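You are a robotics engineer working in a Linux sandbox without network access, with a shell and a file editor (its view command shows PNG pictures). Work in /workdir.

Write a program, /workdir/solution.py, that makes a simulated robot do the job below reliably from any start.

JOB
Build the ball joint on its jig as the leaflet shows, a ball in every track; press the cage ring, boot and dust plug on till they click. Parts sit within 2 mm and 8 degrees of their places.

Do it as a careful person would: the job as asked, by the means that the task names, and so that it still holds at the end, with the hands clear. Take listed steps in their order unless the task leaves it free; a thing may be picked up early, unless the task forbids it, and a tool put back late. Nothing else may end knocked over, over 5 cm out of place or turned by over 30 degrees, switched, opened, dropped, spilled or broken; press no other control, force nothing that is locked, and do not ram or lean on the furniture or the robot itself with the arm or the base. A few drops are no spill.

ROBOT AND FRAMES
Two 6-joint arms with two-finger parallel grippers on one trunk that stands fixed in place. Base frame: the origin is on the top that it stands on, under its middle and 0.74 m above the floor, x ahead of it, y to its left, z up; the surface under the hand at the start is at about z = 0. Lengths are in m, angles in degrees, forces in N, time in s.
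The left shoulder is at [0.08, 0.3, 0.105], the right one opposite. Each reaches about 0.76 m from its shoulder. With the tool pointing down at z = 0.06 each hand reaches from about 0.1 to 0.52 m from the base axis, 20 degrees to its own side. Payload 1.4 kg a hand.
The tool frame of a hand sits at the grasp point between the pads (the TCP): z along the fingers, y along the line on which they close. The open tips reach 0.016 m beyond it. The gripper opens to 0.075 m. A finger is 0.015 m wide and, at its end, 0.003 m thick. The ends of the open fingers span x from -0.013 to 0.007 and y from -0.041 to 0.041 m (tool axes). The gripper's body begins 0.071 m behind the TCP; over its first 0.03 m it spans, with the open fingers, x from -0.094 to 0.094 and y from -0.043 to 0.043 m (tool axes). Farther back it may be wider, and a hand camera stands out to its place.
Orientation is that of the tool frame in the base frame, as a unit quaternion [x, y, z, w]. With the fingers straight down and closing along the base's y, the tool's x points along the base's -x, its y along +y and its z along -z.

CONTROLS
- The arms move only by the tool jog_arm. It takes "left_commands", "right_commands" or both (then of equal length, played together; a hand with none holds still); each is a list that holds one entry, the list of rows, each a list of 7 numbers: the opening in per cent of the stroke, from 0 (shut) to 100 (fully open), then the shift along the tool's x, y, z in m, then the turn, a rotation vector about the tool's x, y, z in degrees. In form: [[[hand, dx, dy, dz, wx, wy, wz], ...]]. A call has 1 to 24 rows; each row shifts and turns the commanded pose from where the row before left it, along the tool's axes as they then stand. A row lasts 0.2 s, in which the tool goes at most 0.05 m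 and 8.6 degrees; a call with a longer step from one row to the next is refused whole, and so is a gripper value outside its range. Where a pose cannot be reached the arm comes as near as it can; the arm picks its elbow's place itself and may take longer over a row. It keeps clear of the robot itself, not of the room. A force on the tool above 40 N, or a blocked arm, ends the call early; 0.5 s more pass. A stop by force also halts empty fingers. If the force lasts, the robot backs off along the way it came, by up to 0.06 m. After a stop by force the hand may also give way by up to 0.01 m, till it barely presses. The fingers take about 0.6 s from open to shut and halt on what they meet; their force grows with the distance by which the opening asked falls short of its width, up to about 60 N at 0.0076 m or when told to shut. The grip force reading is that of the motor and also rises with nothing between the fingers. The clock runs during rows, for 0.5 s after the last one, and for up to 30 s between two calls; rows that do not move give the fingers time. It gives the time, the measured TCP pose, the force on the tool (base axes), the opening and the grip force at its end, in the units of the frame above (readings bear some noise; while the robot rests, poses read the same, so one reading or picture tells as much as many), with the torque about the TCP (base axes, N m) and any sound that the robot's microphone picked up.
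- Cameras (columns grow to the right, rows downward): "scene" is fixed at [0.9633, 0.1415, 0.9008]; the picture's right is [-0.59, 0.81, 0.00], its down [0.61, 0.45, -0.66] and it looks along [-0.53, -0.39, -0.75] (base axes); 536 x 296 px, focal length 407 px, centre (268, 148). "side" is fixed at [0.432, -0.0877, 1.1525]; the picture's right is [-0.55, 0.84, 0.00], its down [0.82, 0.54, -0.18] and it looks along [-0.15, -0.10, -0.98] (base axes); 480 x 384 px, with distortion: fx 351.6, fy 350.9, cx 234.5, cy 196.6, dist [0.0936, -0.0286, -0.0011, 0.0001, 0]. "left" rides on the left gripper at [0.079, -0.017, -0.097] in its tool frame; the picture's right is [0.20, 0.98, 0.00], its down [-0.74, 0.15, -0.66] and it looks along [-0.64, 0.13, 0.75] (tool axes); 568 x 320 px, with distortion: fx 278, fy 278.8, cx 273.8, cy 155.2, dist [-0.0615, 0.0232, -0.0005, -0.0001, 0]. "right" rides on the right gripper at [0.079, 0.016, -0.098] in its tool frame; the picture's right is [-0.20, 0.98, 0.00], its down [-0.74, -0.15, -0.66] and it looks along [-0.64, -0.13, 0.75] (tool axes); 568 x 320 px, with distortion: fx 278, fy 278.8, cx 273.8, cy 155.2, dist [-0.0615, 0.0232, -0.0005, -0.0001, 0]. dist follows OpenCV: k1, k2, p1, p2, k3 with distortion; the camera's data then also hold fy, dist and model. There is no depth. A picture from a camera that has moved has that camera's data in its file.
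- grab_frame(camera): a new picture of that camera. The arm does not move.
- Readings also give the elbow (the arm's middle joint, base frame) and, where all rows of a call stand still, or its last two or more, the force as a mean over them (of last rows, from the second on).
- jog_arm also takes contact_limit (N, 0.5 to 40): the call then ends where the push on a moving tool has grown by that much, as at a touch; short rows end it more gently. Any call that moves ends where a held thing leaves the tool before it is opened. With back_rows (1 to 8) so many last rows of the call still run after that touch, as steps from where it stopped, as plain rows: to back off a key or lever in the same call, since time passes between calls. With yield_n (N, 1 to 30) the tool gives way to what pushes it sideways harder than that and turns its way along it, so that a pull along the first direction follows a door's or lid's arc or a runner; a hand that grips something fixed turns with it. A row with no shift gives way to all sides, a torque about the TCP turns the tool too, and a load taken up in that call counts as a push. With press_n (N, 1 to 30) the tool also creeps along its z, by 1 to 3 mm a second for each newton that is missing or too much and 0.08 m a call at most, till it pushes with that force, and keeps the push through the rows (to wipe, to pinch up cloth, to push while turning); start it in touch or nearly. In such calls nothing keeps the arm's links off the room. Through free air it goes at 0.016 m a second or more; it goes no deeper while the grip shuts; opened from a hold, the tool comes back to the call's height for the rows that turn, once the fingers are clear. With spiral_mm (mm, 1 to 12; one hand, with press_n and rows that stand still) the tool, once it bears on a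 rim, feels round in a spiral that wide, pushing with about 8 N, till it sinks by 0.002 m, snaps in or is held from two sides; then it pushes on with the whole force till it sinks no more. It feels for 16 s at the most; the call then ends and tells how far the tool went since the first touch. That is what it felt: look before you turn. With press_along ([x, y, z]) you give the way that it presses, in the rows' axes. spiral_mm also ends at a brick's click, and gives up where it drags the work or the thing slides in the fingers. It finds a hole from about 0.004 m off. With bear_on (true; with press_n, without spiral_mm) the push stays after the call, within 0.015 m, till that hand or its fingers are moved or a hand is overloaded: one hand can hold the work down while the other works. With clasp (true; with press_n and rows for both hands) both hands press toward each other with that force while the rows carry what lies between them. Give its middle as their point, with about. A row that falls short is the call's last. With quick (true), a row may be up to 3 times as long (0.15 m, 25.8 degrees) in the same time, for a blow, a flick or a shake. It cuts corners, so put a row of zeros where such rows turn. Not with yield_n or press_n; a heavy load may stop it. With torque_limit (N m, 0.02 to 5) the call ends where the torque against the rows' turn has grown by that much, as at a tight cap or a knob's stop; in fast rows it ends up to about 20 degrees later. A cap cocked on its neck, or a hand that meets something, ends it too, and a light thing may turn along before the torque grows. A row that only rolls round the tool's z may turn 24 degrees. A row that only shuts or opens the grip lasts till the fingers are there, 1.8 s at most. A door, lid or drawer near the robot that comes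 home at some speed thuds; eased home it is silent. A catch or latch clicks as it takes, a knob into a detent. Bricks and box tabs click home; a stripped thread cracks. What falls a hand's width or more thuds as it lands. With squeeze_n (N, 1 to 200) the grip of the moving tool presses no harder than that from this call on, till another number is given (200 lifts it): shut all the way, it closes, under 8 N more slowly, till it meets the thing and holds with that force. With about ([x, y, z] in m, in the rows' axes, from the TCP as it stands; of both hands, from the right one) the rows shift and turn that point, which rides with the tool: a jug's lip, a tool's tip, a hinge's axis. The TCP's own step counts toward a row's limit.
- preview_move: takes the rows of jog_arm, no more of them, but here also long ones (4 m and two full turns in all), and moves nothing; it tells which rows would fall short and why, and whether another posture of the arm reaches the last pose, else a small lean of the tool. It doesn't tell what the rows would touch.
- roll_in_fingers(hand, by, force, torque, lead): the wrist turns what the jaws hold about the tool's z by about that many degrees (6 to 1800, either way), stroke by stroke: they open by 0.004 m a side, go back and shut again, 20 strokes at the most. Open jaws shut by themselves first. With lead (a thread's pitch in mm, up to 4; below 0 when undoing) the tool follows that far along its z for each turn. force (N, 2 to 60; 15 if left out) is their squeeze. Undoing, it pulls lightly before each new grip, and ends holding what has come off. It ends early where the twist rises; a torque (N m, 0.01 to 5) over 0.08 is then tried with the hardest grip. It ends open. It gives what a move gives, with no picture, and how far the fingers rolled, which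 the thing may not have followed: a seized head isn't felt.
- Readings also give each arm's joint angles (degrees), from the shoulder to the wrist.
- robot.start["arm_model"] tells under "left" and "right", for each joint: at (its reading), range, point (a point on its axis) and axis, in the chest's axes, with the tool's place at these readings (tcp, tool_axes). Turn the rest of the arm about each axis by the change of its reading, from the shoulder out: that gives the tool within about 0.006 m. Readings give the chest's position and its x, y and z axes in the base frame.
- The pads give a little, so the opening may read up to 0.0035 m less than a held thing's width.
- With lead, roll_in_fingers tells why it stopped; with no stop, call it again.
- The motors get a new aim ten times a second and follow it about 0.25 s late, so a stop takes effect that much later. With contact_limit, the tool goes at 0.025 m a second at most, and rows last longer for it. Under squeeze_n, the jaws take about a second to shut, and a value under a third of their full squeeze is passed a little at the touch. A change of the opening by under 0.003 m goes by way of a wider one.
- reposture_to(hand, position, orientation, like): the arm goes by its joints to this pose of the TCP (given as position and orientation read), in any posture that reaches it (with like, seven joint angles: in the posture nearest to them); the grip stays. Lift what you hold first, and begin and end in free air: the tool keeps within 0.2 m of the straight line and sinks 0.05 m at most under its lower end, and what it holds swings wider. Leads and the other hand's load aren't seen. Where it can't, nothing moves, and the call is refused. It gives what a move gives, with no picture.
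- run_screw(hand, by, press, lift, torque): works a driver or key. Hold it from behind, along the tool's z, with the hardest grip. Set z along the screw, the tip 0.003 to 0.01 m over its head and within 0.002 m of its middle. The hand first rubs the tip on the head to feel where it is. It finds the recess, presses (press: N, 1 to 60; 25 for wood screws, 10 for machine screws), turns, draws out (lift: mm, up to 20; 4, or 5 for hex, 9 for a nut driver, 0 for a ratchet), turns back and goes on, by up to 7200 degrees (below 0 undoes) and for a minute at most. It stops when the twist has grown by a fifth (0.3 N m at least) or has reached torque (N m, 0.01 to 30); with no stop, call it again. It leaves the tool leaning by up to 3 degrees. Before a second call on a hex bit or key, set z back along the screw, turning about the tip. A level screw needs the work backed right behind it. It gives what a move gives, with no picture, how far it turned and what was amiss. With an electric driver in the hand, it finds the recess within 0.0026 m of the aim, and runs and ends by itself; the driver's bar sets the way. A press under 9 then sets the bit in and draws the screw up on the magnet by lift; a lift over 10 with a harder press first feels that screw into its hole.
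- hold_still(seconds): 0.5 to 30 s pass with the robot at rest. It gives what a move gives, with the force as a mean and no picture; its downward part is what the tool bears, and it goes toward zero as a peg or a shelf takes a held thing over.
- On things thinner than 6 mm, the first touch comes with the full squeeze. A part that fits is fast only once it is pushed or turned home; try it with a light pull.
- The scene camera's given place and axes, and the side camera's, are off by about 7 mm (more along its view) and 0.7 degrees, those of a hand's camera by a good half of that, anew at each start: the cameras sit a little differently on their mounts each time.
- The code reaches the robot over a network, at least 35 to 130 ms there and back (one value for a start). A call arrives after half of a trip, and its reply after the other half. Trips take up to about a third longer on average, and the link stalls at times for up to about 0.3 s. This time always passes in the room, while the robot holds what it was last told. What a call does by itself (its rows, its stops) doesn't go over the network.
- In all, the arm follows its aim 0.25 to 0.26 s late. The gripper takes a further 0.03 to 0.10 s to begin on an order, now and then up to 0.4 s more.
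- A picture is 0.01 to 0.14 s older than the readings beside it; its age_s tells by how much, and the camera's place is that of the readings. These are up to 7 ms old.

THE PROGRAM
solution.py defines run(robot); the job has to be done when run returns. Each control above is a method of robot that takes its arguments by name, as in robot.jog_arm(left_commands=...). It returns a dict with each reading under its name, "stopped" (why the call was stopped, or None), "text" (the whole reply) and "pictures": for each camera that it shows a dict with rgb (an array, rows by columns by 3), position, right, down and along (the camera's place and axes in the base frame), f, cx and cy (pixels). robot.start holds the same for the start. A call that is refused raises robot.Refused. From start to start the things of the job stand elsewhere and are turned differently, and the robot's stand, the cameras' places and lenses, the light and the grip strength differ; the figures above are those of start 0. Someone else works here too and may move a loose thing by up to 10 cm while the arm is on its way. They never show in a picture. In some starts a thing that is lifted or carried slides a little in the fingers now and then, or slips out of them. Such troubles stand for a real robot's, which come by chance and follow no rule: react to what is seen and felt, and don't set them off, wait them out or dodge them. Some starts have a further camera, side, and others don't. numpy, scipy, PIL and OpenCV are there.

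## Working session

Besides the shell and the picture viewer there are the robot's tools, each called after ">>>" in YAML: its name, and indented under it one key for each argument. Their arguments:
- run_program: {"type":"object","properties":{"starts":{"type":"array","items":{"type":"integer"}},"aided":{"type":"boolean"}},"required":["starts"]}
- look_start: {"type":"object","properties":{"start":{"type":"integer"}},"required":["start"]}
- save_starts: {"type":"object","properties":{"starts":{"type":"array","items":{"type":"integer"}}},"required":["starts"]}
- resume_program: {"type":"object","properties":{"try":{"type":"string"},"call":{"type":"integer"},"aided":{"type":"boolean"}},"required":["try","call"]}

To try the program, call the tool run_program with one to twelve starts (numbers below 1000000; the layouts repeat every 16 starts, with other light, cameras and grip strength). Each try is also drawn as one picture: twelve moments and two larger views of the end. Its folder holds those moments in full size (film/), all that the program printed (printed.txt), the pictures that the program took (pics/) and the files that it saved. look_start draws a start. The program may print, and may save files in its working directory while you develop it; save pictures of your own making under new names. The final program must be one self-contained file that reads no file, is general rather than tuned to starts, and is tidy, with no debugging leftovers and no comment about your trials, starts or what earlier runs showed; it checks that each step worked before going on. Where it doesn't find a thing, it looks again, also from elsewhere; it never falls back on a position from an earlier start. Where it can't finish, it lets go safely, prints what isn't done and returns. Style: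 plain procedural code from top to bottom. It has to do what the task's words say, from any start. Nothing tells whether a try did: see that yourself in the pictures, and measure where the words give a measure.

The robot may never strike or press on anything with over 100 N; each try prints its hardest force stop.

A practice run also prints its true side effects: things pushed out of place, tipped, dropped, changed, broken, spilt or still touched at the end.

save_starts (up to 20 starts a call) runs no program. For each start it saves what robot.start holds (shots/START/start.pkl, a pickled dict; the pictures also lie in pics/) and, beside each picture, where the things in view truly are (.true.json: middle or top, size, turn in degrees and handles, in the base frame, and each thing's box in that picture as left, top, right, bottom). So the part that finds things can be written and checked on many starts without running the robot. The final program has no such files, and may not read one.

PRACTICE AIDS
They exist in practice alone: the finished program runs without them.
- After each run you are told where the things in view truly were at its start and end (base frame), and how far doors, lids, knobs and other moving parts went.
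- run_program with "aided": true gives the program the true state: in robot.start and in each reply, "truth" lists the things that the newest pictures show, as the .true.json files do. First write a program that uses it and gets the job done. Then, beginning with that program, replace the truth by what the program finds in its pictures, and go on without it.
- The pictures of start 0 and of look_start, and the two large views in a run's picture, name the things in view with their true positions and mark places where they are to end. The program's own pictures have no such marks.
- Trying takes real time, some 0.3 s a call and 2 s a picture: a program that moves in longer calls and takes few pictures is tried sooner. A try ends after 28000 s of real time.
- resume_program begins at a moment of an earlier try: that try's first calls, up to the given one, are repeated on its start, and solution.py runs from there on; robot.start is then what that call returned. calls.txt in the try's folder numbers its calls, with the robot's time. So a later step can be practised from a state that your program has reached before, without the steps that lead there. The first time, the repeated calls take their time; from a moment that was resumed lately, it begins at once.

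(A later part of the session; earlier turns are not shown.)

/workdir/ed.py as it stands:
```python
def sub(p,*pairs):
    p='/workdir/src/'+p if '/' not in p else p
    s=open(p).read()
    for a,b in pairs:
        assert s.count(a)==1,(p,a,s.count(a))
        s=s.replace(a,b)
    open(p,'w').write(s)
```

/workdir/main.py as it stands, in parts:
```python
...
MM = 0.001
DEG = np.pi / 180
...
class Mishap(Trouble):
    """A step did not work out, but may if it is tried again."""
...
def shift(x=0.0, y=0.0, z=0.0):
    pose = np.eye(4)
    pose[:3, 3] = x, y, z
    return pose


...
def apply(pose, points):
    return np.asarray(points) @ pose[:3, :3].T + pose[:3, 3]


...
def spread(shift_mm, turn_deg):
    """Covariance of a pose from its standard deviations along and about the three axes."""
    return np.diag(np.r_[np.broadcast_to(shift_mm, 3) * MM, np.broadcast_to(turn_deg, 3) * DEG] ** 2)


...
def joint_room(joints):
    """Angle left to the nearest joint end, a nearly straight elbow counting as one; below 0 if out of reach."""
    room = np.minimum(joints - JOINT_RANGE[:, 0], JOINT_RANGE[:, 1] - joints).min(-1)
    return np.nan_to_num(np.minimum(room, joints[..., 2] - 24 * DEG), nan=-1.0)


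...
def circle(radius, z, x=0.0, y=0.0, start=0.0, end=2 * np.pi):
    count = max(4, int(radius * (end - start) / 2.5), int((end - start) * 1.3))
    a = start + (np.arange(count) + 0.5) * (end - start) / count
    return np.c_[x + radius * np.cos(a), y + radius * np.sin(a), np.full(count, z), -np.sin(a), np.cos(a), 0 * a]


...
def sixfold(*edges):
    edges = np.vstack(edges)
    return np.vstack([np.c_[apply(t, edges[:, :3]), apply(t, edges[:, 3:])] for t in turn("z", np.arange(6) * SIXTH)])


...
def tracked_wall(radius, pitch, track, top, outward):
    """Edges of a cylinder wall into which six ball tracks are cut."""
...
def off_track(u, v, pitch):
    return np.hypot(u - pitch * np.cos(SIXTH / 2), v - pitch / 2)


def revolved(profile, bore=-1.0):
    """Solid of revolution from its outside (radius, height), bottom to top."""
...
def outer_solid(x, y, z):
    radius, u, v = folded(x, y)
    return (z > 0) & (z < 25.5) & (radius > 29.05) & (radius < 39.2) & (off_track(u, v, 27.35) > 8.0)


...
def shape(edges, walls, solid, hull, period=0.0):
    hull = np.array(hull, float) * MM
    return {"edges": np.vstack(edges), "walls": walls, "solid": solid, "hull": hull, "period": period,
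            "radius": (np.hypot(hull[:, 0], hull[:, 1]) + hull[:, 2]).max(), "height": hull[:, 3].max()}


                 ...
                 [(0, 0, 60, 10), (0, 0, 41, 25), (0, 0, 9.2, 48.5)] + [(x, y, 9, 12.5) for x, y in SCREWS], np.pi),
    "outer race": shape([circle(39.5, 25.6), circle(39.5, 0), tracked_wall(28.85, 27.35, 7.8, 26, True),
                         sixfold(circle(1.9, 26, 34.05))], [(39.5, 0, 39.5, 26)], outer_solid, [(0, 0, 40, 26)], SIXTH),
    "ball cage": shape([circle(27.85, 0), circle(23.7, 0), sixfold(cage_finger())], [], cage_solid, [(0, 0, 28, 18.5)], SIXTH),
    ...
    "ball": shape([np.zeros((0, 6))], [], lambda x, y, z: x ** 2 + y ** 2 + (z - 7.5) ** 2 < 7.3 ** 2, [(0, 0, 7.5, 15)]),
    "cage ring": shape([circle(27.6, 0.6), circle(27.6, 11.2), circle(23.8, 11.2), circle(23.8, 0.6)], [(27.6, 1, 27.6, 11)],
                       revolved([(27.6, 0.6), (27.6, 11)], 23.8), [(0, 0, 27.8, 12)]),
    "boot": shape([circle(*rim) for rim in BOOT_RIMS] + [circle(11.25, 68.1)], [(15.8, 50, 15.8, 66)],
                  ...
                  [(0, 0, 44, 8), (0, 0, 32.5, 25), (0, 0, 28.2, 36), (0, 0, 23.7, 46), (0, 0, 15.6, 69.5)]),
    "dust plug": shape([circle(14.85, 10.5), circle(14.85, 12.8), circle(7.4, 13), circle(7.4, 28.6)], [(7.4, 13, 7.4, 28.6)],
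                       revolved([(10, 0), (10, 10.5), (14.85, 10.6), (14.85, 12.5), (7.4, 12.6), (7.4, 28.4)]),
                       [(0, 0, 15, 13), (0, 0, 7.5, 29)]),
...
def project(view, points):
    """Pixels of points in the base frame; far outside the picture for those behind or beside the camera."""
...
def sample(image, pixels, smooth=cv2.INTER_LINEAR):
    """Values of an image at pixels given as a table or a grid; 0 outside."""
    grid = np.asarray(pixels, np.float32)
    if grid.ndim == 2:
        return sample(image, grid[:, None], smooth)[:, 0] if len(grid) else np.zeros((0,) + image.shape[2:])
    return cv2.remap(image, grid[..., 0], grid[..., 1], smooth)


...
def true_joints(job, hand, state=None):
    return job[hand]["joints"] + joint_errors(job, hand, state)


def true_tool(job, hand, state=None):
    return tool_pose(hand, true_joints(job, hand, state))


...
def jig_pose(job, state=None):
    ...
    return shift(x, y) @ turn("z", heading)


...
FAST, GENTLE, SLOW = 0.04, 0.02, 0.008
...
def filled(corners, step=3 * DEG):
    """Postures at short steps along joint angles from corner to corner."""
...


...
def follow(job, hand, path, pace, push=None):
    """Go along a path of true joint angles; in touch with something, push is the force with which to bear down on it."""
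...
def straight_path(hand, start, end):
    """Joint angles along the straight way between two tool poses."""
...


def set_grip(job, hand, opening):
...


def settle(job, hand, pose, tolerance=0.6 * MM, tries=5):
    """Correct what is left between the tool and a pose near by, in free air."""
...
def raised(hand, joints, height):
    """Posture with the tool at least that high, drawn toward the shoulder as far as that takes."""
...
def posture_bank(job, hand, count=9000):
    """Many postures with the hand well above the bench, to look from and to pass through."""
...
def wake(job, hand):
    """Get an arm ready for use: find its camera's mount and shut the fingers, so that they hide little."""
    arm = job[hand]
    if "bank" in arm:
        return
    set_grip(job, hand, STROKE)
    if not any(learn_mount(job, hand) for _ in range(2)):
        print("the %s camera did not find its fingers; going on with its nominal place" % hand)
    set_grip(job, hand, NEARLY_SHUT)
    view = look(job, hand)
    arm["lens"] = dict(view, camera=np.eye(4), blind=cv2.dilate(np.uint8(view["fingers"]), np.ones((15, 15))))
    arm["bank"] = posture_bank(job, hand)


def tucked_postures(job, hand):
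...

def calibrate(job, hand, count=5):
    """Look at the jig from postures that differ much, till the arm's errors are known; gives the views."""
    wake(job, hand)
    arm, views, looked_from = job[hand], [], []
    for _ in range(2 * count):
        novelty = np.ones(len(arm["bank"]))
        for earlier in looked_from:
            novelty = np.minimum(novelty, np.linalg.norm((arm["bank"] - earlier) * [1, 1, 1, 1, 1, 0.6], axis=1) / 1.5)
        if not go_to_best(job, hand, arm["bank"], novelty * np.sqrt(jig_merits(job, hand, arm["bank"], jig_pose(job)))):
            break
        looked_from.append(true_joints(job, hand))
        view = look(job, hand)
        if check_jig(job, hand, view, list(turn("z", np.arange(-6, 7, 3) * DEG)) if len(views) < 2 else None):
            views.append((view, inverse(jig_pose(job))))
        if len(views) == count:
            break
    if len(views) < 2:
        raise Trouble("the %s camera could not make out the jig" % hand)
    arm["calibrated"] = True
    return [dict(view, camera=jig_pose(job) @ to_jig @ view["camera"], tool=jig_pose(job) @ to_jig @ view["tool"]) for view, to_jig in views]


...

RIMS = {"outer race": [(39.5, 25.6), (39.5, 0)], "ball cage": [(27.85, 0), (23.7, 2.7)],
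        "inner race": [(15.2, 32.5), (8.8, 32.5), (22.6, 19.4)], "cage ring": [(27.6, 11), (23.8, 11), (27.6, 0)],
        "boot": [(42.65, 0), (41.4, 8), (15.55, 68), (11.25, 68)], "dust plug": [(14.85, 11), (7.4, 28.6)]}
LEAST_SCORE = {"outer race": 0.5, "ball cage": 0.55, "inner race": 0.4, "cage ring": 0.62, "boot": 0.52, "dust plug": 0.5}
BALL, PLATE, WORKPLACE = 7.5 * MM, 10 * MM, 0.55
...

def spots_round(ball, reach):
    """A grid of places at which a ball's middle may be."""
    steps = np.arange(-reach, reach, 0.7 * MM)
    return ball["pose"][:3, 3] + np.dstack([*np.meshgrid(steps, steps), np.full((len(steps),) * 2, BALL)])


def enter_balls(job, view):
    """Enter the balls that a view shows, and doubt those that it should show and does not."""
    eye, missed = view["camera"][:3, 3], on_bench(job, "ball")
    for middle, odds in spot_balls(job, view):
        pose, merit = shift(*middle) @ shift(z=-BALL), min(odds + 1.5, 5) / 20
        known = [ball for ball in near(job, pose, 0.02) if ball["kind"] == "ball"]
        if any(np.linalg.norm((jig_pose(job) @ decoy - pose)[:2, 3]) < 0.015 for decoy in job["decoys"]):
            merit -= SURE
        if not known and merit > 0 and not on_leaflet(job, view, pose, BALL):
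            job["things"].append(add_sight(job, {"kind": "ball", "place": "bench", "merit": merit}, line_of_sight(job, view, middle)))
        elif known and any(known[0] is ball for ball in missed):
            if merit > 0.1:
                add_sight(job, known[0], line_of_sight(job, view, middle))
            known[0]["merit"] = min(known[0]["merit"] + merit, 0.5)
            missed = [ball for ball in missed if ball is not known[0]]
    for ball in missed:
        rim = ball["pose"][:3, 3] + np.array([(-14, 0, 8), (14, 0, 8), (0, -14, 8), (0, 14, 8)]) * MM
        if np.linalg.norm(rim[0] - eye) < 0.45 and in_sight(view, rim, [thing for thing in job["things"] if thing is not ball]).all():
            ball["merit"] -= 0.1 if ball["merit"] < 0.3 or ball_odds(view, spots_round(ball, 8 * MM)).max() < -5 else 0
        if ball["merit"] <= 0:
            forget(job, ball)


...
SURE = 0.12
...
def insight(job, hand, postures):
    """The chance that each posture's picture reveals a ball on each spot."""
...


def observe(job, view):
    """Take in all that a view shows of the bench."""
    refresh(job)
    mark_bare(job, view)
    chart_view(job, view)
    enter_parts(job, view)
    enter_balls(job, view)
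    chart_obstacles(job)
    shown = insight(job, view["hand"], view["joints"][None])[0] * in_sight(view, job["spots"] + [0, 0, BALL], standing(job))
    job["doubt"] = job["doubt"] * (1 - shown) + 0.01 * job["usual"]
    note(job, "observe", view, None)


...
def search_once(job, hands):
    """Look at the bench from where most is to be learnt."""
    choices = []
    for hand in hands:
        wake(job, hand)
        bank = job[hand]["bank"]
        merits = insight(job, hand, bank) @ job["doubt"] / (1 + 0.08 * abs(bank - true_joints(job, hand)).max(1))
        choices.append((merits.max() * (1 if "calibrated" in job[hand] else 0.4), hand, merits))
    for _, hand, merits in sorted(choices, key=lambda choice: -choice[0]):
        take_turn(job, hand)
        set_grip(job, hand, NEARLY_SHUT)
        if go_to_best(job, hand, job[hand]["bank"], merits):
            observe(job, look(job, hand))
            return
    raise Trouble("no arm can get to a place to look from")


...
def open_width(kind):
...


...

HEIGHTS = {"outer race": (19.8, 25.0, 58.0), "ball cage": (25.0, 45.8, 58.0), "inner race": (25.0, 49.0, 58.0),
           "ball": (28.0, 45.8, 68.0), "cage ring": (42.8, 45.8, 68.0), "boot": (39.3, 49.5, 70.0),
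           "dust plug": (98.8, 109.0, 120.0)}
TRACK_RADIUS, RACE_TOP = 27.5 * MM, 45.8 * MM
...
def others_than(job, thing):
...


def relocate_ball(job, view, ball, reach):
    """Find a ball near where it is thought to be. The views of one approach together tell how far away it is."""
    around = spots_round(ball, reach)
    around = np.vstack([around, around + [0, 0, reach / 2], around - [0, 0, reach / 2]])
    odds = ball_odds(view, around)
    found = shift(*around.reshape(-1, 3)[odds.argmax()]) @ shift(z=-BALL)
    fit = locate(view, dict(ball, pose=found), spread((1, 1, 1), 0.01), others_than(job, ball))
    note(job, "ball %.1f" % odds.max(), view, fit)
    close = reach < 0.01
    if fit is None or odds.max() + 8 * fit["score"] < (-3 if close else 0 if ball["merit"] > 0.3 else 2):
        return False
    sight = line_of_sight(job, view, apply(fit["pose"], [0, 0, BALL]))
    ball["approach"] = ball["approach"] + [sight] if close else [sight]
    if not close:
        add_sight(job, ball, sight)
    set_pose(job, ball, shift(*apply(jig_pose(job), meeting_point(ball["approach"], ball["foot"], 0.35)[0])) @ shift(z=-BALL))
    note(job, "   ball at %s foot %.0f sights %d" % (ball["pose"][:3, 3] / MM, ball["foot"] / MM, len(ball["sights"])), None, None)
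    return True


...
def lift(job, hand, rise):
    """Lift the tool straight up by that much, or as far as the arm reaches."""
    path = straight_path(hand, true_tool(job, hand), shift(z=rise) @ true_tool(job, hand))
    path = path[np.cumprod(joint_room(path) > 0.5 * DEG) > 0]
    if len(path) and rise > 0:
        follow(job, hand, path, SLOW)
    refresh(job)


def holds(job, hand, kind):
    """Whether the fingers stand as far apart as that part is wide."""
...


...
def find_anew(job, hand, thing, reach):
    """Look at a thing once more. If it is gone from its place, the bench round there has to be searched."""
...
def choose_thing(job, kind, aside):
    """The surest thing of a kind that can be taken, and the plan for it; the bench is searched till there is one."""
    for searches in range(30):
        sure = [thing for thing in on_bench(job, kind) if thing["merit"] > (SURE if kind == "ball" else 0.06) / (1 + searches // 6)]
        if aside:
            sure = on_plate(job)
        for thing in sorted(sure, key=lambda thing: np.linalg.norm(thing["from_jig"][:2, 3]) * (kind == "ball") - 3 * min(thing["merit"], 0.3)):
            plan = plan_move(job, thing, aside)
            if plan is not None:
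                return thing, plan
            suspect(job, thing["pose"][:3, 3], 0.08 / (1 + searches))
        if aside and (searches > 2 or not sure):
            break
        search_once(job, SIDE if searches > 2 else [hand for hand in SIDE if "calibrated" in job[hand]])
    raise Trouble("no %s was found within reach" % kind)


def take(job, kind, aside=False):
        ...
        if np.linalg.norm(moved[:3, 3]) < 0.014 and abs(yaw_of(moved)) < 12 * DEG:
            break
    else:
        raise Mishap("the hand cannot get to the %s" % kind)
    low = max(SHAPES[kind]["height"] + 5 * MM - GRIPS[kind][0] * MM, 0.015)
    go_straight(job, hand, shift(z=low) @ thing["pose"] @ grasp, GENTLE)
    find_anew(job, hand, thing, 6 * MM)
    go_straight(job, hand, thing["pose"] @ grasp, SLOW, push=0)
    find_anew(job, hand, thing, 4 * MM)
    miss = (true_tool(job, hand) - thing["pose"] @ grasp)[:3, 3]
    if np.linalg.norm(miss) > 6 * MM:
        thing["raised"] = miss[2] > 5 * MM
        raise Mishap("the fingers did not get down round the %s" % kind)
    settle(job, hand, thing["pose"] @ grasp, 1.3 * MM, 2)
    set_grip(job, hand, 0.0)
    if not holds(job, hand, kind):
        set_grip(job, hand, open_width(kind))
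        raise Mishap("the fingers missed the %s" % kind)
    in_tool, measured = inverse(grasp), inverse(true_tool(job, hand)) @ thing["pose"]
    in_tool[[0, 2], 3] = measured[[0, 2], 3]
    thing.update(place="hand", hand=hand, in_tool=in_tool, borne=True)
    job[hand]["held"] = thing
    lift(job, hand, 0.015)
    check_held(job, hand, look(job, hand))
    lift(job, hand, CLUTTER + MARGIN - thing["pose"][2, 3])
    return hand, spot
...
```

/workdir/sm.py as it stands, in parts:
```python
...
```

View /workdir/tmp/m2.png

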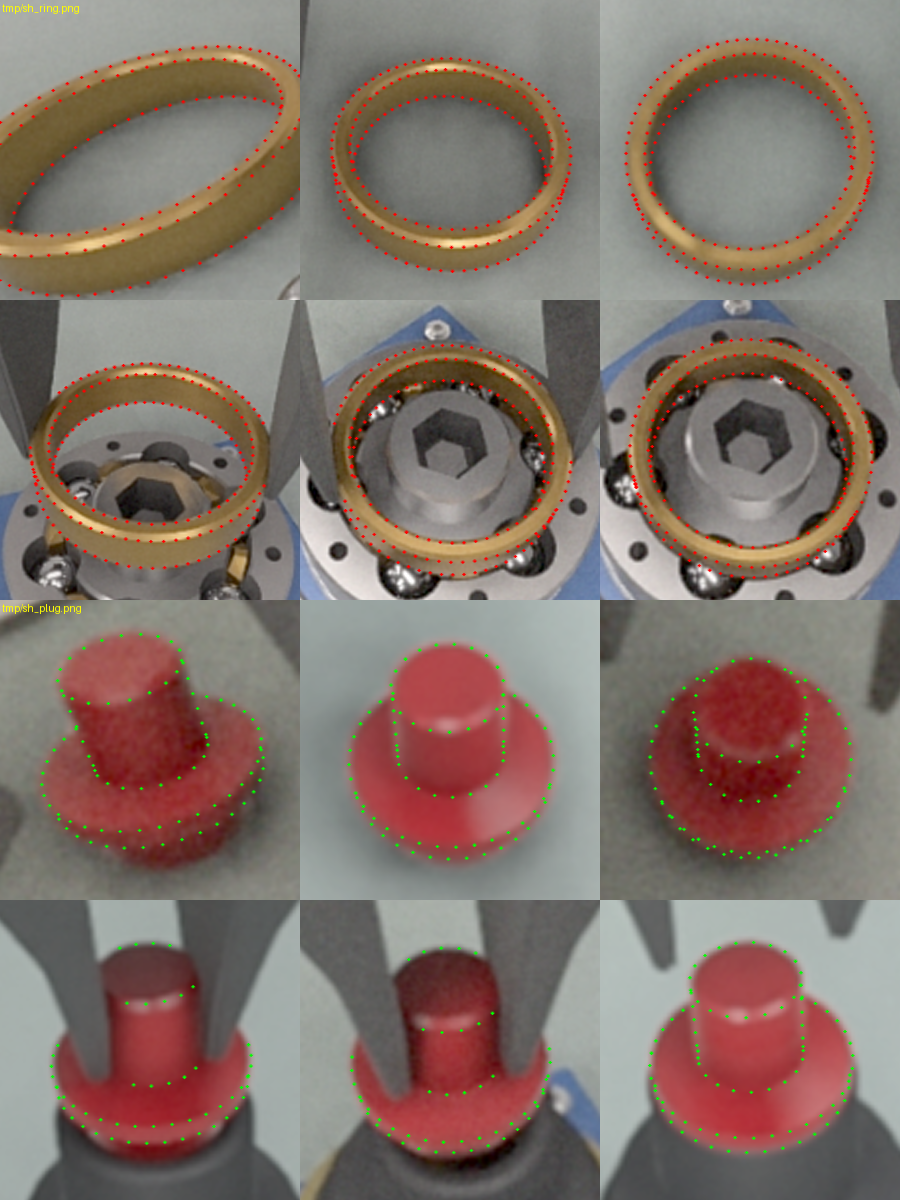

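```bash
cd /workdir && python3 - <<'E'
from ed import sub
sub('p03_shapes.py',
('''shape([circle(39.5, 25.6), circle(39.5, 0), tracked_wall(28.85, 27.35, 7.8, 26, True),
                         sixfold(circle(1.9, 26, 34.05))], [(39.5, 0, 39.5, 26)]''',
'''shape([circle(39.75, 25.2), circle(39.75, 0.6), tracked_wall(28.75, 27.25, 7.8, 26.1, True),
                         sixfold(circle(2.1, 26.1, 34.0))], [(39.75, 0, 39.75, 26)]'''),
('(z > 0) & (z < 25.5) & (radius > 29.05) & (radius < 39.2) & (off_track(u, v, 27.35) > 8.0)','(z > 0) & (z < 25.5) & (radius > 28.95) & (radius < 39.2) & (off_track(u, v, 27.25) > 8.0)'),
('''shape([circle(27.6, 0.6), circle(27.6, 11.2), circle(23.8, 11.2), circle(23.8, 0.6)], [(27.6, 1, 27.6, 11)],
                       revolved([(27.6, 0.6), (27.6, 11)], 23.8), [(0, 0, 27.8, 12)])''',
'''shape([circle(27.85, 0), circle(27.9, 10.1), circle(23.75, 10), circle(23.85, 0)], [(27.8, 1, 27.8, 10)],
                       revolved([(27.85, 0.1), (27.85, 9.8)], 23.85), [(0, 0, 28, 12)])'''),
('''shape([circle(14.85, 10.5), circle(14.85, 12.8), circle(7.4, 13), circle(7.4, 28.6)], [(7.4, 13, 7.4, 28.6)],
                       revolved([(10, 0), (10, 10.5), (14.85, 10.6), (14.85, 12.5), (7.4, 12.6), (7.4, 28.4)]),''',
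'''shape([circle(14.4, 9.8), circle(14.8, 13.2), circle(7.7, 14.3), circle(7.75, 28.4)], [(7.65, 14, 7.65, 28)],
                       revolved([(10, 0), (10, 9.8), (14.4, 9.9), (14.8, 12.9), (7.7, 13), (7.7, 28.2)]),'''))
sub('p09_survey.py',
('"outer race": [(39.5, 25.6), (39.5, 0)]','"outer race": [(39.75, 25.2), (39.75, 0)]'),
('[(27.6, 11), (23.8, 11), (27.6, 0)]','[(27.9, 10), (23.75, 10), (27.85, 0)]'),
('[(14.85, 11), (7.4, 28.6)]','[(14.6, 10), (7.7, 28.4)]'),
('''def spots_round(ball, reach):
    """A grid of places at which a ball's middle may be."""
    steps = np.arange(-reach, reach, 0.7 * MM)
    return ball["pose"][:3, 3] + np.dstack([*np.meshgrid(steps, steps), np.full((len(steps),) * 2, BALL)])
''','''def spots_round(view, ball, reach):
    """A grid of places round a ball's middle, square to the line of sight."""
    middle, steps = apply(ball["pose"], [0, 0, BALL]), np.arange(-reach, reach, 0.7 * MM)
    return middle + np.dstack(np.meshgrid(steps, steps)) @ np.linalg.svd([middle - view["camera"][:3, 3]])[2][1:]
'''),
('spots_round(ball, 8 * MM)','spots_round(view, ball, 8 * MM)'),
('''        if any(np.linalg.norm((jig_pose(job) @ decoy - pose)[:2, 3]) < 0.015 for decoy in job["decoys"]):
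            merit -= SURE
''','''        merit -= 0.07 * sum(np.linalg.norm((jig_pose(job) @ decoy - pose)[:2, 3]) < 0.015 for decoy in job["decoys"])
'''),
('''    job["doubt"] = job["doubt"] * (1 - shown) + 0.01 * job["usual"]
''','''    bare = sample(cv2.blur(np.float32(view["bare"]), (9, 9)), project(view, job["spots"]))
    job["doubt"] = job["doubt"] * (1 - shown * (0.3 + 0.7 * bare)) + 0.01 * job["usual"]
    job[view["hand"]]["novelty"] *= 1 - 0.8 * np.exp(-(posture_distances(job[view["hand"]]["bank"], view["joints"]) / 0.6) ** 2)
'''),
('''merits = insight(job, hand, bank) @ job["doubt"] / (1 + 0.08 * abs(bank - true_joints(job, hand)).max(1))
        choices.append((merits.max() * (1 if "calibrated" in job[hand] else 0.4), hand, merits))''',
'''merits = insight(job, hand, bank) @ job["doubt"] * job[hand]["novelty"] / (1 + 0.08 * abs(bank - true_joints(job, hand)).max(1))
        choices.append((merits.max() * (0.6 if job[hand]["parked"] or "calibrated" not in job[hand] else 1), hand, merits))'''))
sub('p08_jig.py',
('''    arm["bank"] = posture_bank(job, hand)
''','''    arm["bank"] = posture_bank(job, hand)
    arm["novelty"] = np.ones(len(arm["bank"]))
'''),
('np.linalg.norm((arm["bank"] - earlier) * [1, 1, 1, 1, 1, 0.6], axis=1) / 1.5','posture_distances(arm["bank"], earlier) / 1.5'),
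('''def calibrate(job''','''def posture_distances(postures, joints):
    return np.linalg.norm((postures - joints) * [1, 1, 1, 1, 1, 0.6], axis=1)


def calibrate(job'''))
sub('p02_kin.py',('joints[..., 2] - 24 * DEG)','(joints[..., 2] - 18 * DEG) / 3)'))
sub('p10_grasp.py',('"cage ring": (42.8, 45.8, 68.0)','"cage ring": (44.0, 45.8, 68.0)'),('"dust plug": (98.8, 109.0, 120.0)','"dust plug": (98.5, 109.0, 120.0)'),('"outer race": (19.8,','"outer race": (20.0,'))
sub('p11_take.py',
('''    around = spots_round(ball, reach)
    around = np.vstack([around, around + [0, 0, reach / 2], around - [0, 0, reach / 2]])
''','''    around = spots_round(view, ball, reach)
'''),
('spread((1, 1, 1), 0.01), others_than(job, ball))','spread(1, 0.01))'),
('''    """Lift the tool straight up by that much, or as far as the arm reaches."""
    path = straight_path(hand, true_tool(job, hand), shift(z=rise) @ true_tool(job, hand))
    path = path[np.cumprod(joint_room(path) > 0.5 * DEG) > 0]
    if len(path) and rise > 0:
        follow(job, hand, path, SLOW)
''','''    """Lift the tool straight up by that much; from where the arm's reach ends it also draws inward."""
    start = true_tool(job, hand)
    path = straight_path(hand, start, shift(z=rise) @ start)
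    within = np.cumprod(joint_room(path) > 0.5 * DEG) > 0
    path = np.vstack([true_joints(job, hand), path[within]])
    if not within.all():
        path = filled([*path, raised(hand, path[-1], start[2, 3] + rise)])
    if rise > 0:
        follow(job, hand, path[1:], SLOW)
'''),
('thing["merit"] > (SURE if kind == "ball" else 0.06) / (1 + searches // 6)]','thing["merit"] > (0.2 if kind == "ball" else 0.06) / (1 + searches // 4)]'),
('''    find_anew(job, hand, thing, 4 * MM)
    miss = (true_tool(job, hand) - thing["pose"] @ grasp)[:3, 3]
    if np.linalg.norm(miss) > 6 * MM:
        thing["raised"] = miss[2] > 5 * MM
        raise Mishap("the fingers did not get down round the %s" % kind)
    settle(job, hand, thing["pose"] @ grasp, 1.3 * MM, 2)
    set_grip(job, hand, 0.0)
    if not holds(job, hand, kind):
        set_grip(job, hand, open_width(kind))
''','''    short = (true_tool(job, hand) - thing["pose"] @ grasp)[2, 3]
    find_anew(job, hand, thing, 4 * MM)
    if min(short, (true_tool(job, hand) - thing["pose"] @ grasp)[2, 3]) > 6 * MM:
        thing["raised"] = True
        raise Mishap("the fingers did not get down round the %s" % kind)
    settle(job, hand, thing["pose"] @ grasp, 1.3 * MM, 3)
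    set_grip(job, hand, 0.0)
    if not holds(job, hand, kind):
        set_grip(job, hand, open_width(kind))
        thing["merit"] /= 2
'''))
E
./build.sh; rm -rf runs/00*/pics runs/01[0-6]*/pics; grep -n "tracked_wall\|RACE_TOP =" main.py | head
```

```text
214:def tracked_wall(radius, pitch, track, top, outward):
293:    "outer race": shape([circle(39.75, 25.2), circle(39.75, 0.6), tracked_wall(28.75, 27.25, 7.8, 26.1, True),
296:    "inner race": shape([circle(15.2, 32.1), circle(15.1, 19.1), hexagon(9.5, 33.1), tracked_wall(22.6, 29.0, 9.0, 19.4, False)],
1625:TRACK_RADIUS, RACE_TOP = 27.5 * MM, 45.8 * MM
```

>>> run_program:
  starts: [2,4,1,5,8,9,10,11]
  aided: true

```text
start 2: the program ran to its end; ended at 616 s after 520 calls; force stops 0; side effects: none; picture: runs/019_start2/film.png
truly, at the start (base frame, m): outer race middle [0.179, 0.531, 0.013], turned 73.0 degrees; ball cage middle [0.16, 0.213, 0.009], turned -130.0 degrees; inner race middle [0.411, 0.57, 0.017], turned 141.0 degrees; steel ball middle [0.288, 0.12, 0.008], turned 92.0 degrees; steel ball middle [0.344, 0.342, 0.008], turned 113.0 degrees; steel ball middle [0.425, -0.1, 0.008], turned -112.0 degrees; steel ball middle [0.167, 0.084, 0.008], turned -171.0 degrees; steel ball middle [0.556, 0.029, 0.008], turned 111.0 degrees; steel ball middle [0.238, 0.299, 0.018], turned 31.0 degrees; cage ring middle [0.369, 0.136, 0.006], turned -82.0 degrees; rubber boot middle [0.393, 0.028, 0.035], turned -180.0 degrees; dust plug middle [0.136, 0.403, 0.015], turned -168.0 degrees; leaflet middle [0.569, 0.285, 0.133], turned -85.0 degrees; stepped jaw middle [0.383, -0.119, 0.012], turned -87.0 degrees; stepped jaw middle [0.327, -0.119, 0.012], turned -96.0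 degrees; leaflet middle [0.617, -0.4, 0.133], turned -90.0 degrees
truly, at the end (base frame, m): outer race middle [0.283, 0.27, 0.033], turned 30.0 degrees; ball cage middle [0.283, 0.269, 0.034], turned -149.0 degrees; inner race middle [0.283, 0.27, 0.042], turned 90.0 degrees; steel ball middle [0.307, 0.283, 0.036], turned 129.0 degrees; steel ball middle [0.259, 0.283, 0.036], turned 89.0 degrees; steel ball middle [0.283, 0.242, 0.036], turned -124.0 degrees; steel ball middle [0.306, 0.256, 0.036], turned -100.0 degrees; steel ball middle [0.283, 0.297, 0.036], turned 139.0 degrees; steel ball middle [0.259, 0.256, 0.036], turned 80.0 degrees; cage ring middle [0.283, 0.269, 0.05], turned -86.0 degrees; rubber boot middle [0.283, 0.27, 0.074], turned -150.0 degrees; dust plug middle [0.283, 0.27, 0.113], turned 72.0 degrees; setting ring middle [0.266, -0.57, 0.013], turned 180.0 degrees; roller middle [0.128, 0.712, 0.016], turned -90.0 degrees; gauge probe middle [0.293, -0.684, 0.018], turned -90.0 degrees; probe rest middle [0.293, -0.682, 0.011], turned -90.0 degrees
DONE

start 4: the program ran to its end; ended at 571 s after 477 calls; force stops 0; side effects: none; picture: runs/019_start4/film.png
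truly, at the start (base frame, m): outer race middle [0.098, -0.084, 0.013], turned -90.0 degrees; ball cage middle [0.139, 0.101, 0.009], turned 56.0 degrees; inner race middle [0.239, 0.03, 0.017], turned -27.0 degrees; steel ball middle [0.338, -0.2, 0.008], turned -160.0 degrees; steel ball middle [0.261, -0.231, 0.008], turned 9.0 degrees; steel ball middle [0.325, 0.013, 0.008], turned 35.0 degrees; steel ball middle [0.252, -0.145, 0.018], turned -10.0 degrees; steel ball middle [0.329, -0.041, 0.008], turned -176.0 degrees; steel ball middle [0.149, -0.269, 0.008], turned -2.0 degrees; cage ring middle [0.127, -0.207, 0.006], turned 52.0 degrees; rubber boot middle [0.457, -0.146, 0.035], turned -43.0 degrees; dust plug middle [-0.012, 0.099, 0.015], turned 140.0 degrees; ball holder middle [0.373, -0.284, 0.005], turned -45.0 degrees; stepped jaw middle [0.485, -0.39, 0.012], turned -41.0 degrees; stepped jaw middle [0.527, -0.347, 0.012], turned -51.0 degrees; stepped jaw middle [0.567, -0.308, 0.012], turned -42.0 degrees
truly, at the end (base frame, m): outer race middle [0.221, -0.104, 0.033], turned -105.0 degrees; ball cage middle [0.221, -0.104, 0.034], turned 75.0 degrees; inner race middle [0.221, -0.104, 0.042], turned -44.0 degrees; steel ball middle [0.228, -0.078, 0.036], turned -112.0 degrees; steel ball middle [0.195, -0.112, 0.036], turned -25.0 degrees; steel ball middle [0.202, -0.085, 0.036], turned 29.0 degrees; steel ball middle [0.248, -0.097, 0.036], turned 67.0 degrees; steel ball middle [0.214, -0.13, 0.036], turned -156.0 degrees; steel ball middle [0.241, -0.123, 0.036], turned 150.0 degrees; cage ring middle [0.221, -0.104, 0.05], turned 154.0 degrees; rubber boot middle [0.221, -0.104, 0.074], turned -29.0 degrees; dust plug middle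 [0.221, -0.104, 0.113], turned 92.0 degrees; ball holder middle [0.373, -0.284, 0.005], turned -45.0 degrees; leaflet middle [-0.179, 0.599, 0.133], turned -45.0 degrees; thumb nut middle [-0.136, 0.211, 0.007], turned -135.0 degrees; stepped jaw middle [0.527, -0.347, 0.012], turned -51.0 degrees
DONE

start 1: the program ran to its end; ended at 603 s after 568 calls; force stops 0; side effects: none; picture: runs/019_start1/film.png
truly, at the start (base frame, m): outer race middle [0.197, -0.002, 0.013], turned 140.0 degrees; ball cage middle [0.339, -0.053, 0.009], turned -164.0 degrees; inner race middle [0.441, -0.232, 0.017], turned -17.0 degrees; steel ball middle [0.44, -0.448, 0.008], turned 44.0 degrees; steel ball middle [0.369, -0.268, 0.008], turned -80.0 degrees; steel ball middle [0.241, -0.352, 0.008], turned 172.0 degrees; steel ball middle [0.35, -0.487, 0.008], turned -80.0 degrees; steel ball middle [0.393, -0.138, 0.008], turned 104.0 degrees; steel ball middle [0.194, -0.212, 0.008], turned -97.0 degrees; cage ring middle [0.469, -0.124, 0.006], turned -161.0 degrees; rubber boot middle [0.578, -0.293, 0.035], turned 130.0 degrees; dust plug middle [0.142, 0.058, 0.015], turned 128.0 degrees; ball holder middle [0.444, -0.355, 0.005], turned -45.0 degrees; stepped jaw middle [0.556, -0.461, 0.012], turned -41.0 degrees; stepped jaw middle [0.598, -0.418, 0.012], turned -51.0 degrees; stepped jaw middle [0.638, -0.378, 0.012], turned -42.0 degrees
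truly, at the end (base frame, m): outer race middle [0.292, -0.175, 0.033], turned 135.0 degrees; ball cage middle [0.292, -0.175, 0.034], turned -165.0 degrees; inner race middle [0.292, -0.175, 0.042], turned 15.0 degrees; steel ball middle [0.312, -0.194, 0.036], turned -94.0 degrees; steel ball middle [0.266, -0.182, 0.036], turned -66.0 degrees; cage ring middle [0.292, -0.175, 0.05], turned -176.0 degrees; rubber boot middle [0.292, -0.175, 0.074], turned 161.0 degrees; dust plug middle [0.292, -0.175, 0.113], turned 82.0 degrees; ball holder middle [0.444, -0.355, 0.005], turned -45.0 degrees; leaflet middle [0.538, 0.02, 0.133], turned -45.0 degrees; stepped jaw middle [0.556, -0.461, 0.012], turned -41.0 degrees; stepped jaw middle [0.598, -0.418, 0.012], turned -51.0 degrees; thumb nut middle [-0.065, 0.14, 0.007], turned -135.0 degrees
DONE

start 5: the program ran to its end; ended at 402 s after 376 calls; force stops 0; side effects: none; picture: runs/019_start5/film.png
truly, at the start (base frame, m): outer race middle [0.397, 0.558, 0.013], turned -77.0 degrees; ball cage middle [0.188, 0.124, 0.009], turned 29.0 degrees; inner race middle [0.288, 0.402, 0.017], turned 172.0 degrees; steel ball middle [0.371, 0.116, 0.008], turned 30.0 degrees; steel ball middle [0.387, 0.231, 0.008], turned 133.0 degrees; steel ball middle [0.109, 0.022, 0.008], turned 80.0 degrees; cage ring middle [0.404, 0.302, 0.006], turned -19.0 degrees; rubber boot middle [0.415, 0.021, 0.035], turned 118.0 degrees; dust plug middle [0.201, 0.228, 0.015], turned 42.0 degrees; stepped jaw middle [0.383, -0.119, 0.012], turned -87.0 degrees; stepped jaw middle [0.327, -0.119, 0.012], turned -96.0 degrees; leaflet middle [0.617, -0.4, 0.133], turned -90.0 degrees; leaflet middle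 [0.612, 0.18, 0.133], turned -92.0 degrees; stepped jaw middle [0.267, -0.119, 0.012], turned -86.0 degrees; probe cradle middle [0.408, -0.552, 0.018], turned -87.0 degrees; probe cradle middle [0.353, -0.552, 0.018], turned -95.0 degrees
truly, at the end (base frame, m): outer race middle [0.283, 0.27, 0.033], turned -90.0 degrees; ball cage middle [0.283, 0.27, 0.034], turned 90.0 degrees; inner race middle [0.283, 0.27, 0.042], turned 151.0 degrees; cage ring middle [0.283, 0.27, 0.05], turned -17.0 degrees; rubber boot middle [0.283, 0.27, 0.074], turned 133.0 degrees; dust plug middle [0.283, 0.27, 0.113], turned 163.0 degrees; stepped jaw middle [0.383, -0.119, 0.012], turned -87.0 degrees; stepped jaw middle [0.327, -0.119, 0.012], turned -96.0 degrees; leaflet middle [0.617, -0.4, 0.133], turned -90.0 degrees; stepped jaw middle [0.267, -0.119, 0.012], turned -86.0 degrees; probe cradle middle [0.408, -0.552, 0.018], turned -87.0 degrees; probe cradle middle [0.353, -0.552, 0.018], turned -95.0 degrees; roller middle [0.128, 0.712, 0.016], turned -90.0 degrees; roller middle [0.128, 0.745, 0.016], turned -90.0 degrees; probe cradle middle [0.41, -0.632, 0.018], turned -84.0 degrees; roller middle [0.128, 0.778, 0.016], turned -90.0 degrees
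DONE

start 8: the program ran to its end; ended at 577 s after 563 calls; force stops 0; side effects: none; picture: runs/019_start8/film.png
truly, at the start (base frame, m): outer race middle [0.383, -0.222, 0.013], turned 5.0 degrees; ball cage middle [0.339, 0.08, 0.009], turned 68.0 degrees; inner race middle [0.124, 0.037, 0.017], turned -96.0 degrees; steel ball middle [0.192, 0.144, 0.008], turned 162.0 degrees; steel ball middle [0.575, -0.237, 0.008], turned 51.0 degrees; steel ball middle [0.483, -0.097, 0.008], turned -9.0 degrees; steel ball middle [0.472, 0.0, 0.008], turned 78.0 degrees; steel ball middle [0.639, -0.027, 0.008], turned 162.0 degrees; steel ball middle [0.43, 0.007, 0.008], turned 80.0 degrees; cage ring middle [0.197, -0.128, 0.006], turned 165.0 degrees; rubber boot middle [0.548, 0.096, 0.035], turned -135.0 degrees; dust plug middle [0.231, -0.039, 0.015], turned -112.0 degrees; leaflet middle [0.463, 0.321, 0.133], turned -9.0 degrees; ball holder middle [0.565, -0.037, 0.005], turned 0.0 degrees; stepped jaw middle [0.719, 0.083, 0.012], turned 3.0 degrees; stepped jaw middle [0.719, 0.027, 0.012], turned -6.0 degrees
truly, at the end (base frame, m): outer race middle [0.33, -0.017, 0.033], turned 60.0 degrees; ball cage middle [0.33, -0.017, 0.034], turned 60.0 degrees; inner race middle [0.33, -0.017, 0.042], turned -119.0 degrees; steel ball middle [0.357, -0.017, 0.036], turned 68.0 degrees; cage ring middle [0.33, -0.017, 0.05], turned 163.0 degrees; rubber boot middle [0.33, -0.017, 0.074], turned -149.0 degrees; dust plug middle [0.33, -0.017, 0.113], turned -38.0 degrees; leaflet middle [0.463, 0.321, 0.133], turned -9.0 degrees; roller middle [-0.112, -0.172, 0.016], turned 0.0 degrees
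DONE

start 9: the program ran to its end; ended at 535 s after 492 calls; force stops 0; side effects: none; picture: runs/019_start9/film.png
truly, at the start (base frame, m): outer race middle [0.353, 0.367, 0.013], turned 141.0 degrees; ball cage middle [0.211, 0.038, 0.009], turned 168.0 degrees; inner race middle [0.165, 0.448, 0.017], turned -77.0 degrees; steel ball middle [0.133, 0.03, 0.008], turned 136.0 degrees; steel ball middle [0.322, 0.036, 0.008], turned 42.0 degrees; steel ball middle [0.233, 0.282, 0.008], turned 93.0 degrees; steel ball middle [0.183, -0.106, 0.008], turned 89.0 degrees; steel ball middle [0.45, 0.237, 0.008], turned 177.0 degrees; steel ball middle [0.178, 0.16, 0.008], turned 72.0 degrees; cage ring middle [0.377, 0.204, 0.006], turned -33.0 degrees; rubber boot middle [0.456, 0.011, 0.035], turned -78.0 degrees; dust plug middle [0.155, 0.209, 0.015], turned -74.0 degrees; stepped jaw middle [0.383, -0.219, 0.012], turned -87.0 degrees; stepped jaw middle [0.327, -0.219, 0.012], turned -96.0 degrees; stepped jaw middle [0.267, -0.219, 0.012], turned -86.0 degrees; leaflet middle [0.629, 0.141, 0.133], turned -91.0 degrees
truly, at the end (base frame, m): outer race middle [0.283, 0.17, 0.033], turned 90.0 degrees; ball cage middle [0.283, 0.17, 0.034], turned -150.0 degrees; inner race middle [0.283, 0.17, 0.042], turned -150.0 degrees; steel ball middle [0.307, 0.184, 0.036], turned -125.0 degrees; steel ball middle [0.259, 0.156, 0.036], turned 101.0 degrees; steel ball middle [0.283, 0.197, 0.036], turned 62.0 degrees; steel ball middle [0.306, 0.156, 0.036], turned -93.0 degrees; steel ball middle [0.259, 0.183, 0.036], turned 83.0 degrees; cage ring middle [0.283, 0.17, 0.05], turned -50.0 degrees; rubber boot middle [0.283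, 0.17, 0.074], turned -78.0 degrees; dust plug middle [0.283, 0.17, 0.113], turned -103.0 degrees; roller middle [0.128, 0.612, 0.016], turned -90.0 degrees; roller middle [0.128, 0.645, 0.016], turned -90.0 degrees; thumb nut middle [0.253, 0.645, 0.007], turned -180.0 degrees; roller middle [0.128, 0.678, 0.016], turned -90.0 degrees; roller rest middle [0.128, 0.678, 0.01], turned -90.0 degrees
DONE

start 10: the program ran to its end; ended at 1176 s after 864 calls; force stops 0; side effects: none; picture: runs/019_start10/film.png
truly, at the start (base frame, m): outer race middle [0.118, 0.072, 0.013], turned -47.0 degrees; ball cage middle [0.387, 0.195, 0.009], turned 6.0 degrees; inner race middle [0.199, 0.203, 0.017], turned -150.0 degrees; steel ball middle [0.228, -0.255, 0.008], turned 176.0 degrees; steel ball middle [0.521, -0.24, 0.008], turned -145.0 degrees; steel ball middle [0.105, -0.055, 0.008], turned -165.0 degrees; steel ball middle [0.481, -0.268, 0.008], turned 83.0 degrees; steel ball middle [0.298, 0.183, 0.008], turned -136.0 degrees; steel ball middle [0.26, 0.175, 0.008], turned 93.0 degrees; cage ring middle [0.409, 0.104, 0.006], turned 34.0 degrees; rubber boot middle [0.415, -0.153, 0.035], turned -1.0 degrees; dust plug middle [0.211, 0.331, 0.015], turned 68.0 degrees; stepped jaw middle [0.383, -0.319, 0.012], turned -87.0 degrees; stepped jaw middle [0.327, -0.319, 0.012], turned -96.0 degrees; stepped jaw middle [0.267, -0.319, 0.012], turned -86.0 degrees; ball holder middle [0.263, -0.165, 0.005], turned -90.0 degrees
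truly, at the end (base frame, m): outer race middle [0.283, 0.07, 0.033], turned 30.0 degrees; ball cage middle [0.284, 0.07, 0.034], turned -30.0 degrees; inner race middle [0.283, 0.07, 0.042], turned 151.0 degrees; steel ball middle [0.259, 0.056, 0.036], turned -140.0 degrees; steel ball middle [0.306, 0.084, 0.036], turned -76.0 degrees; steel ball middle [0.283, 0.098, 0.036], turned 156.0 degrees; steel ball middle [0.259, 0.084, 0.036], turned 53.0 degrees; cage ring middle [0.409, 0.104, 0.006], turned 34.0 degrees; rubber boot middle [0.415, -0.153, 0.035], turned -1.0 degrees; dust plug middle [0.211, 0.331, 0.015], turned 68.0 degrees; thumb nut middle [0.253, 0.545, 0.007], turned -180.0 degrees; roller middle [0.128, 0.512, 0.016], turned -90.0 degrees; roller middle [0.128, 0.545, 0.016], turned -90.0 degrees; roller middle [0.128, 0.578, 0.016], turned -90.0 degrees; roller rest middle [0.128, 0.578, 0.01], turned -90.0 degrees; thumb nut middle [0.253, 0.615, 0.007], turned -180.0 degrees
 body(job)
         ~~~~^^^^^
  File "solution.py", line 7, in body
    job['snap'](kind); fit_part(job,kind)
                       ~~~~~~~~^^^^^^^^^^
  File "/workdir/main.py", line 2088, in fit_part
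    raise Trouble("the %s could not be fitted" % kind)
main.Trouble: the ball could not be fitted

start 11: the program ran to its end; ended at 611 s after 543 calls; force stops 0; side effects: none; picture: runs/019_start11/film.png
truly, at the start (base frame, m): outer race middle [0.158, 0.056, 0.013], turned 74.0 degrees; ball cage middle [0.279, 0.314, 0.009], turned 109.0 degrees; inner race middle [0.372, 0.298, 0.017], turned 114.0 degrees; steel ball middle [0.33, 0.205, 0.018], turned -7.0 degrees; steel ball middle [0.239, 0.055, 0.008], turned 79.0 degrees; steel ball middle [0.317, 0.132, 0.018], turned -83.0 degrees; steel ball middle [0.139, 0.191, 0.008], turned 7.0 degrees; steel ball middle [0.087, -0.124, 0.008], turned -41.0 degrees; steel ball middle [0.387, 0.014, 0.008], turned 151.0 degrees; cage ring middle [0.323, 0.057, 0.006], turned -65.0 degrees; rubber boot middle [0.492, -0.11, 0.035], turned -136.0 degrees; dust plug middle [0.412, 0.123, 0.015], turned -125.0 degrees; stepped jaw middle [0.383, -0.219, 0.012], turned -87.0 degrees; stepped jaw middle [0.327, -0.219, 0.012], turned -96.0 degrees; stepped jaw middle [0.267, -0.219, 0.012], turned -86.0 degrees; leaflet middle [0.593, 0.195, 0.133], turned -101.0 degrees
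truly, at the end (base frame, m): outer race middle [0.283, 0.17, 0.033], turned 90.0 degrees; ball cage middle [0.283, 0.17, 0.034], turned 30.0 degrees; inner race middle [0.283, 0.17, 0.042], turned 90.0 degrees; steel ball middle [0.307, 0.184, 0.036], turned -58.0 degrees; steel ball middle [0.259, 0.184, 0.036], turned 113.0 degrees; steel ball middle [0.283, 0.143, 0.036], turned -86.0 degrees; steel ball middle [0.283, 0.198, 0.036], turned -53.0 degrees; steel ball middle [0.307, 0.156, 0.036], turned 28.0 degrees; steel ball middle [0.259, 0.156, 0.036], turned -110.0 degrees; cage ring middle [0.283, 0.17, 0.05], turned -50.0 degrees; rubber boot middle [0.492, -0.11, 0.035], turned -136.0 degrees; dust plug middle [0.412, 0.123, 0.015], turned -125.0 degrees; stepped jaw middle [0.383, -0.219, 0.012], turned -87.0 degrees; stepped jaw middle [0.327, -0.219, 0.012], turned -96.0 degrees; ball holder middle [0.263, -0.065, 0.005], turned -90.0 degrees; stepped jaw middle [0.267, -0.219, 0.012], turned -86.0 degrees
 body(job)
         ~~~~^^^^^
  File "solution.py", line 7, in body
    job['snap'](kind); fit_part(job,kind)
                       ~~~~~~~~^^^^^^^^^^
  File "/workdir/main.py", line 2088, in fit_part
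    raise Trouble("the %s could not be fitted" % kind)
main.Trouble: the boot could not be fitted
```

```bash
cd /workdir; python3 sm.py 019
```

```text
019_start1 inner race@118: the inner race is not where it was seen | boot@369: the jig cannot be made out x3 | end@566: DONE
019_start2 : missing ['boot'] | ball@210: the ball is not where it was seen | end@518: DONE
019_start4 dust plug@369: the hand cannot get to the dust plug x3 | dust plug@369: the right arm was stopped (out of reach) | end@475: DONE
019_start5 ball@193: the fingers did not get down round the ball | end@374: DONE
019_start8 boot@365: the jig cannot be made out x3 | end@561: DONE
019_start9 inner race@103: the inner race is not where it was seen | ball@218: the ball is not where it was seen | ball@253: the ball is not where it was seen | boot@356: the jig cannot be made out x2 | end@490: DONE
019_start10 : missing ['ball'] | ball@275: the right arm was stopped (stopped in row 4 (right hand): the held thing left the tool; the commanded pose is  | ball@327: the ball is not where it was seen x9 | ball@327: the left arm was stopped (out of reach) | ball@327: the ball is not where it was seen x4 | ball@327: main.Trouble: the ball could not be fitted
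019_start11 ball cage@100: the ball cage is not where it was seen | ball@310: the left arm was stopped (out of reach) | boot@382: the boot is not where it was seen x14 | boot@382: main.Trouble: the boot could not be fitted
```

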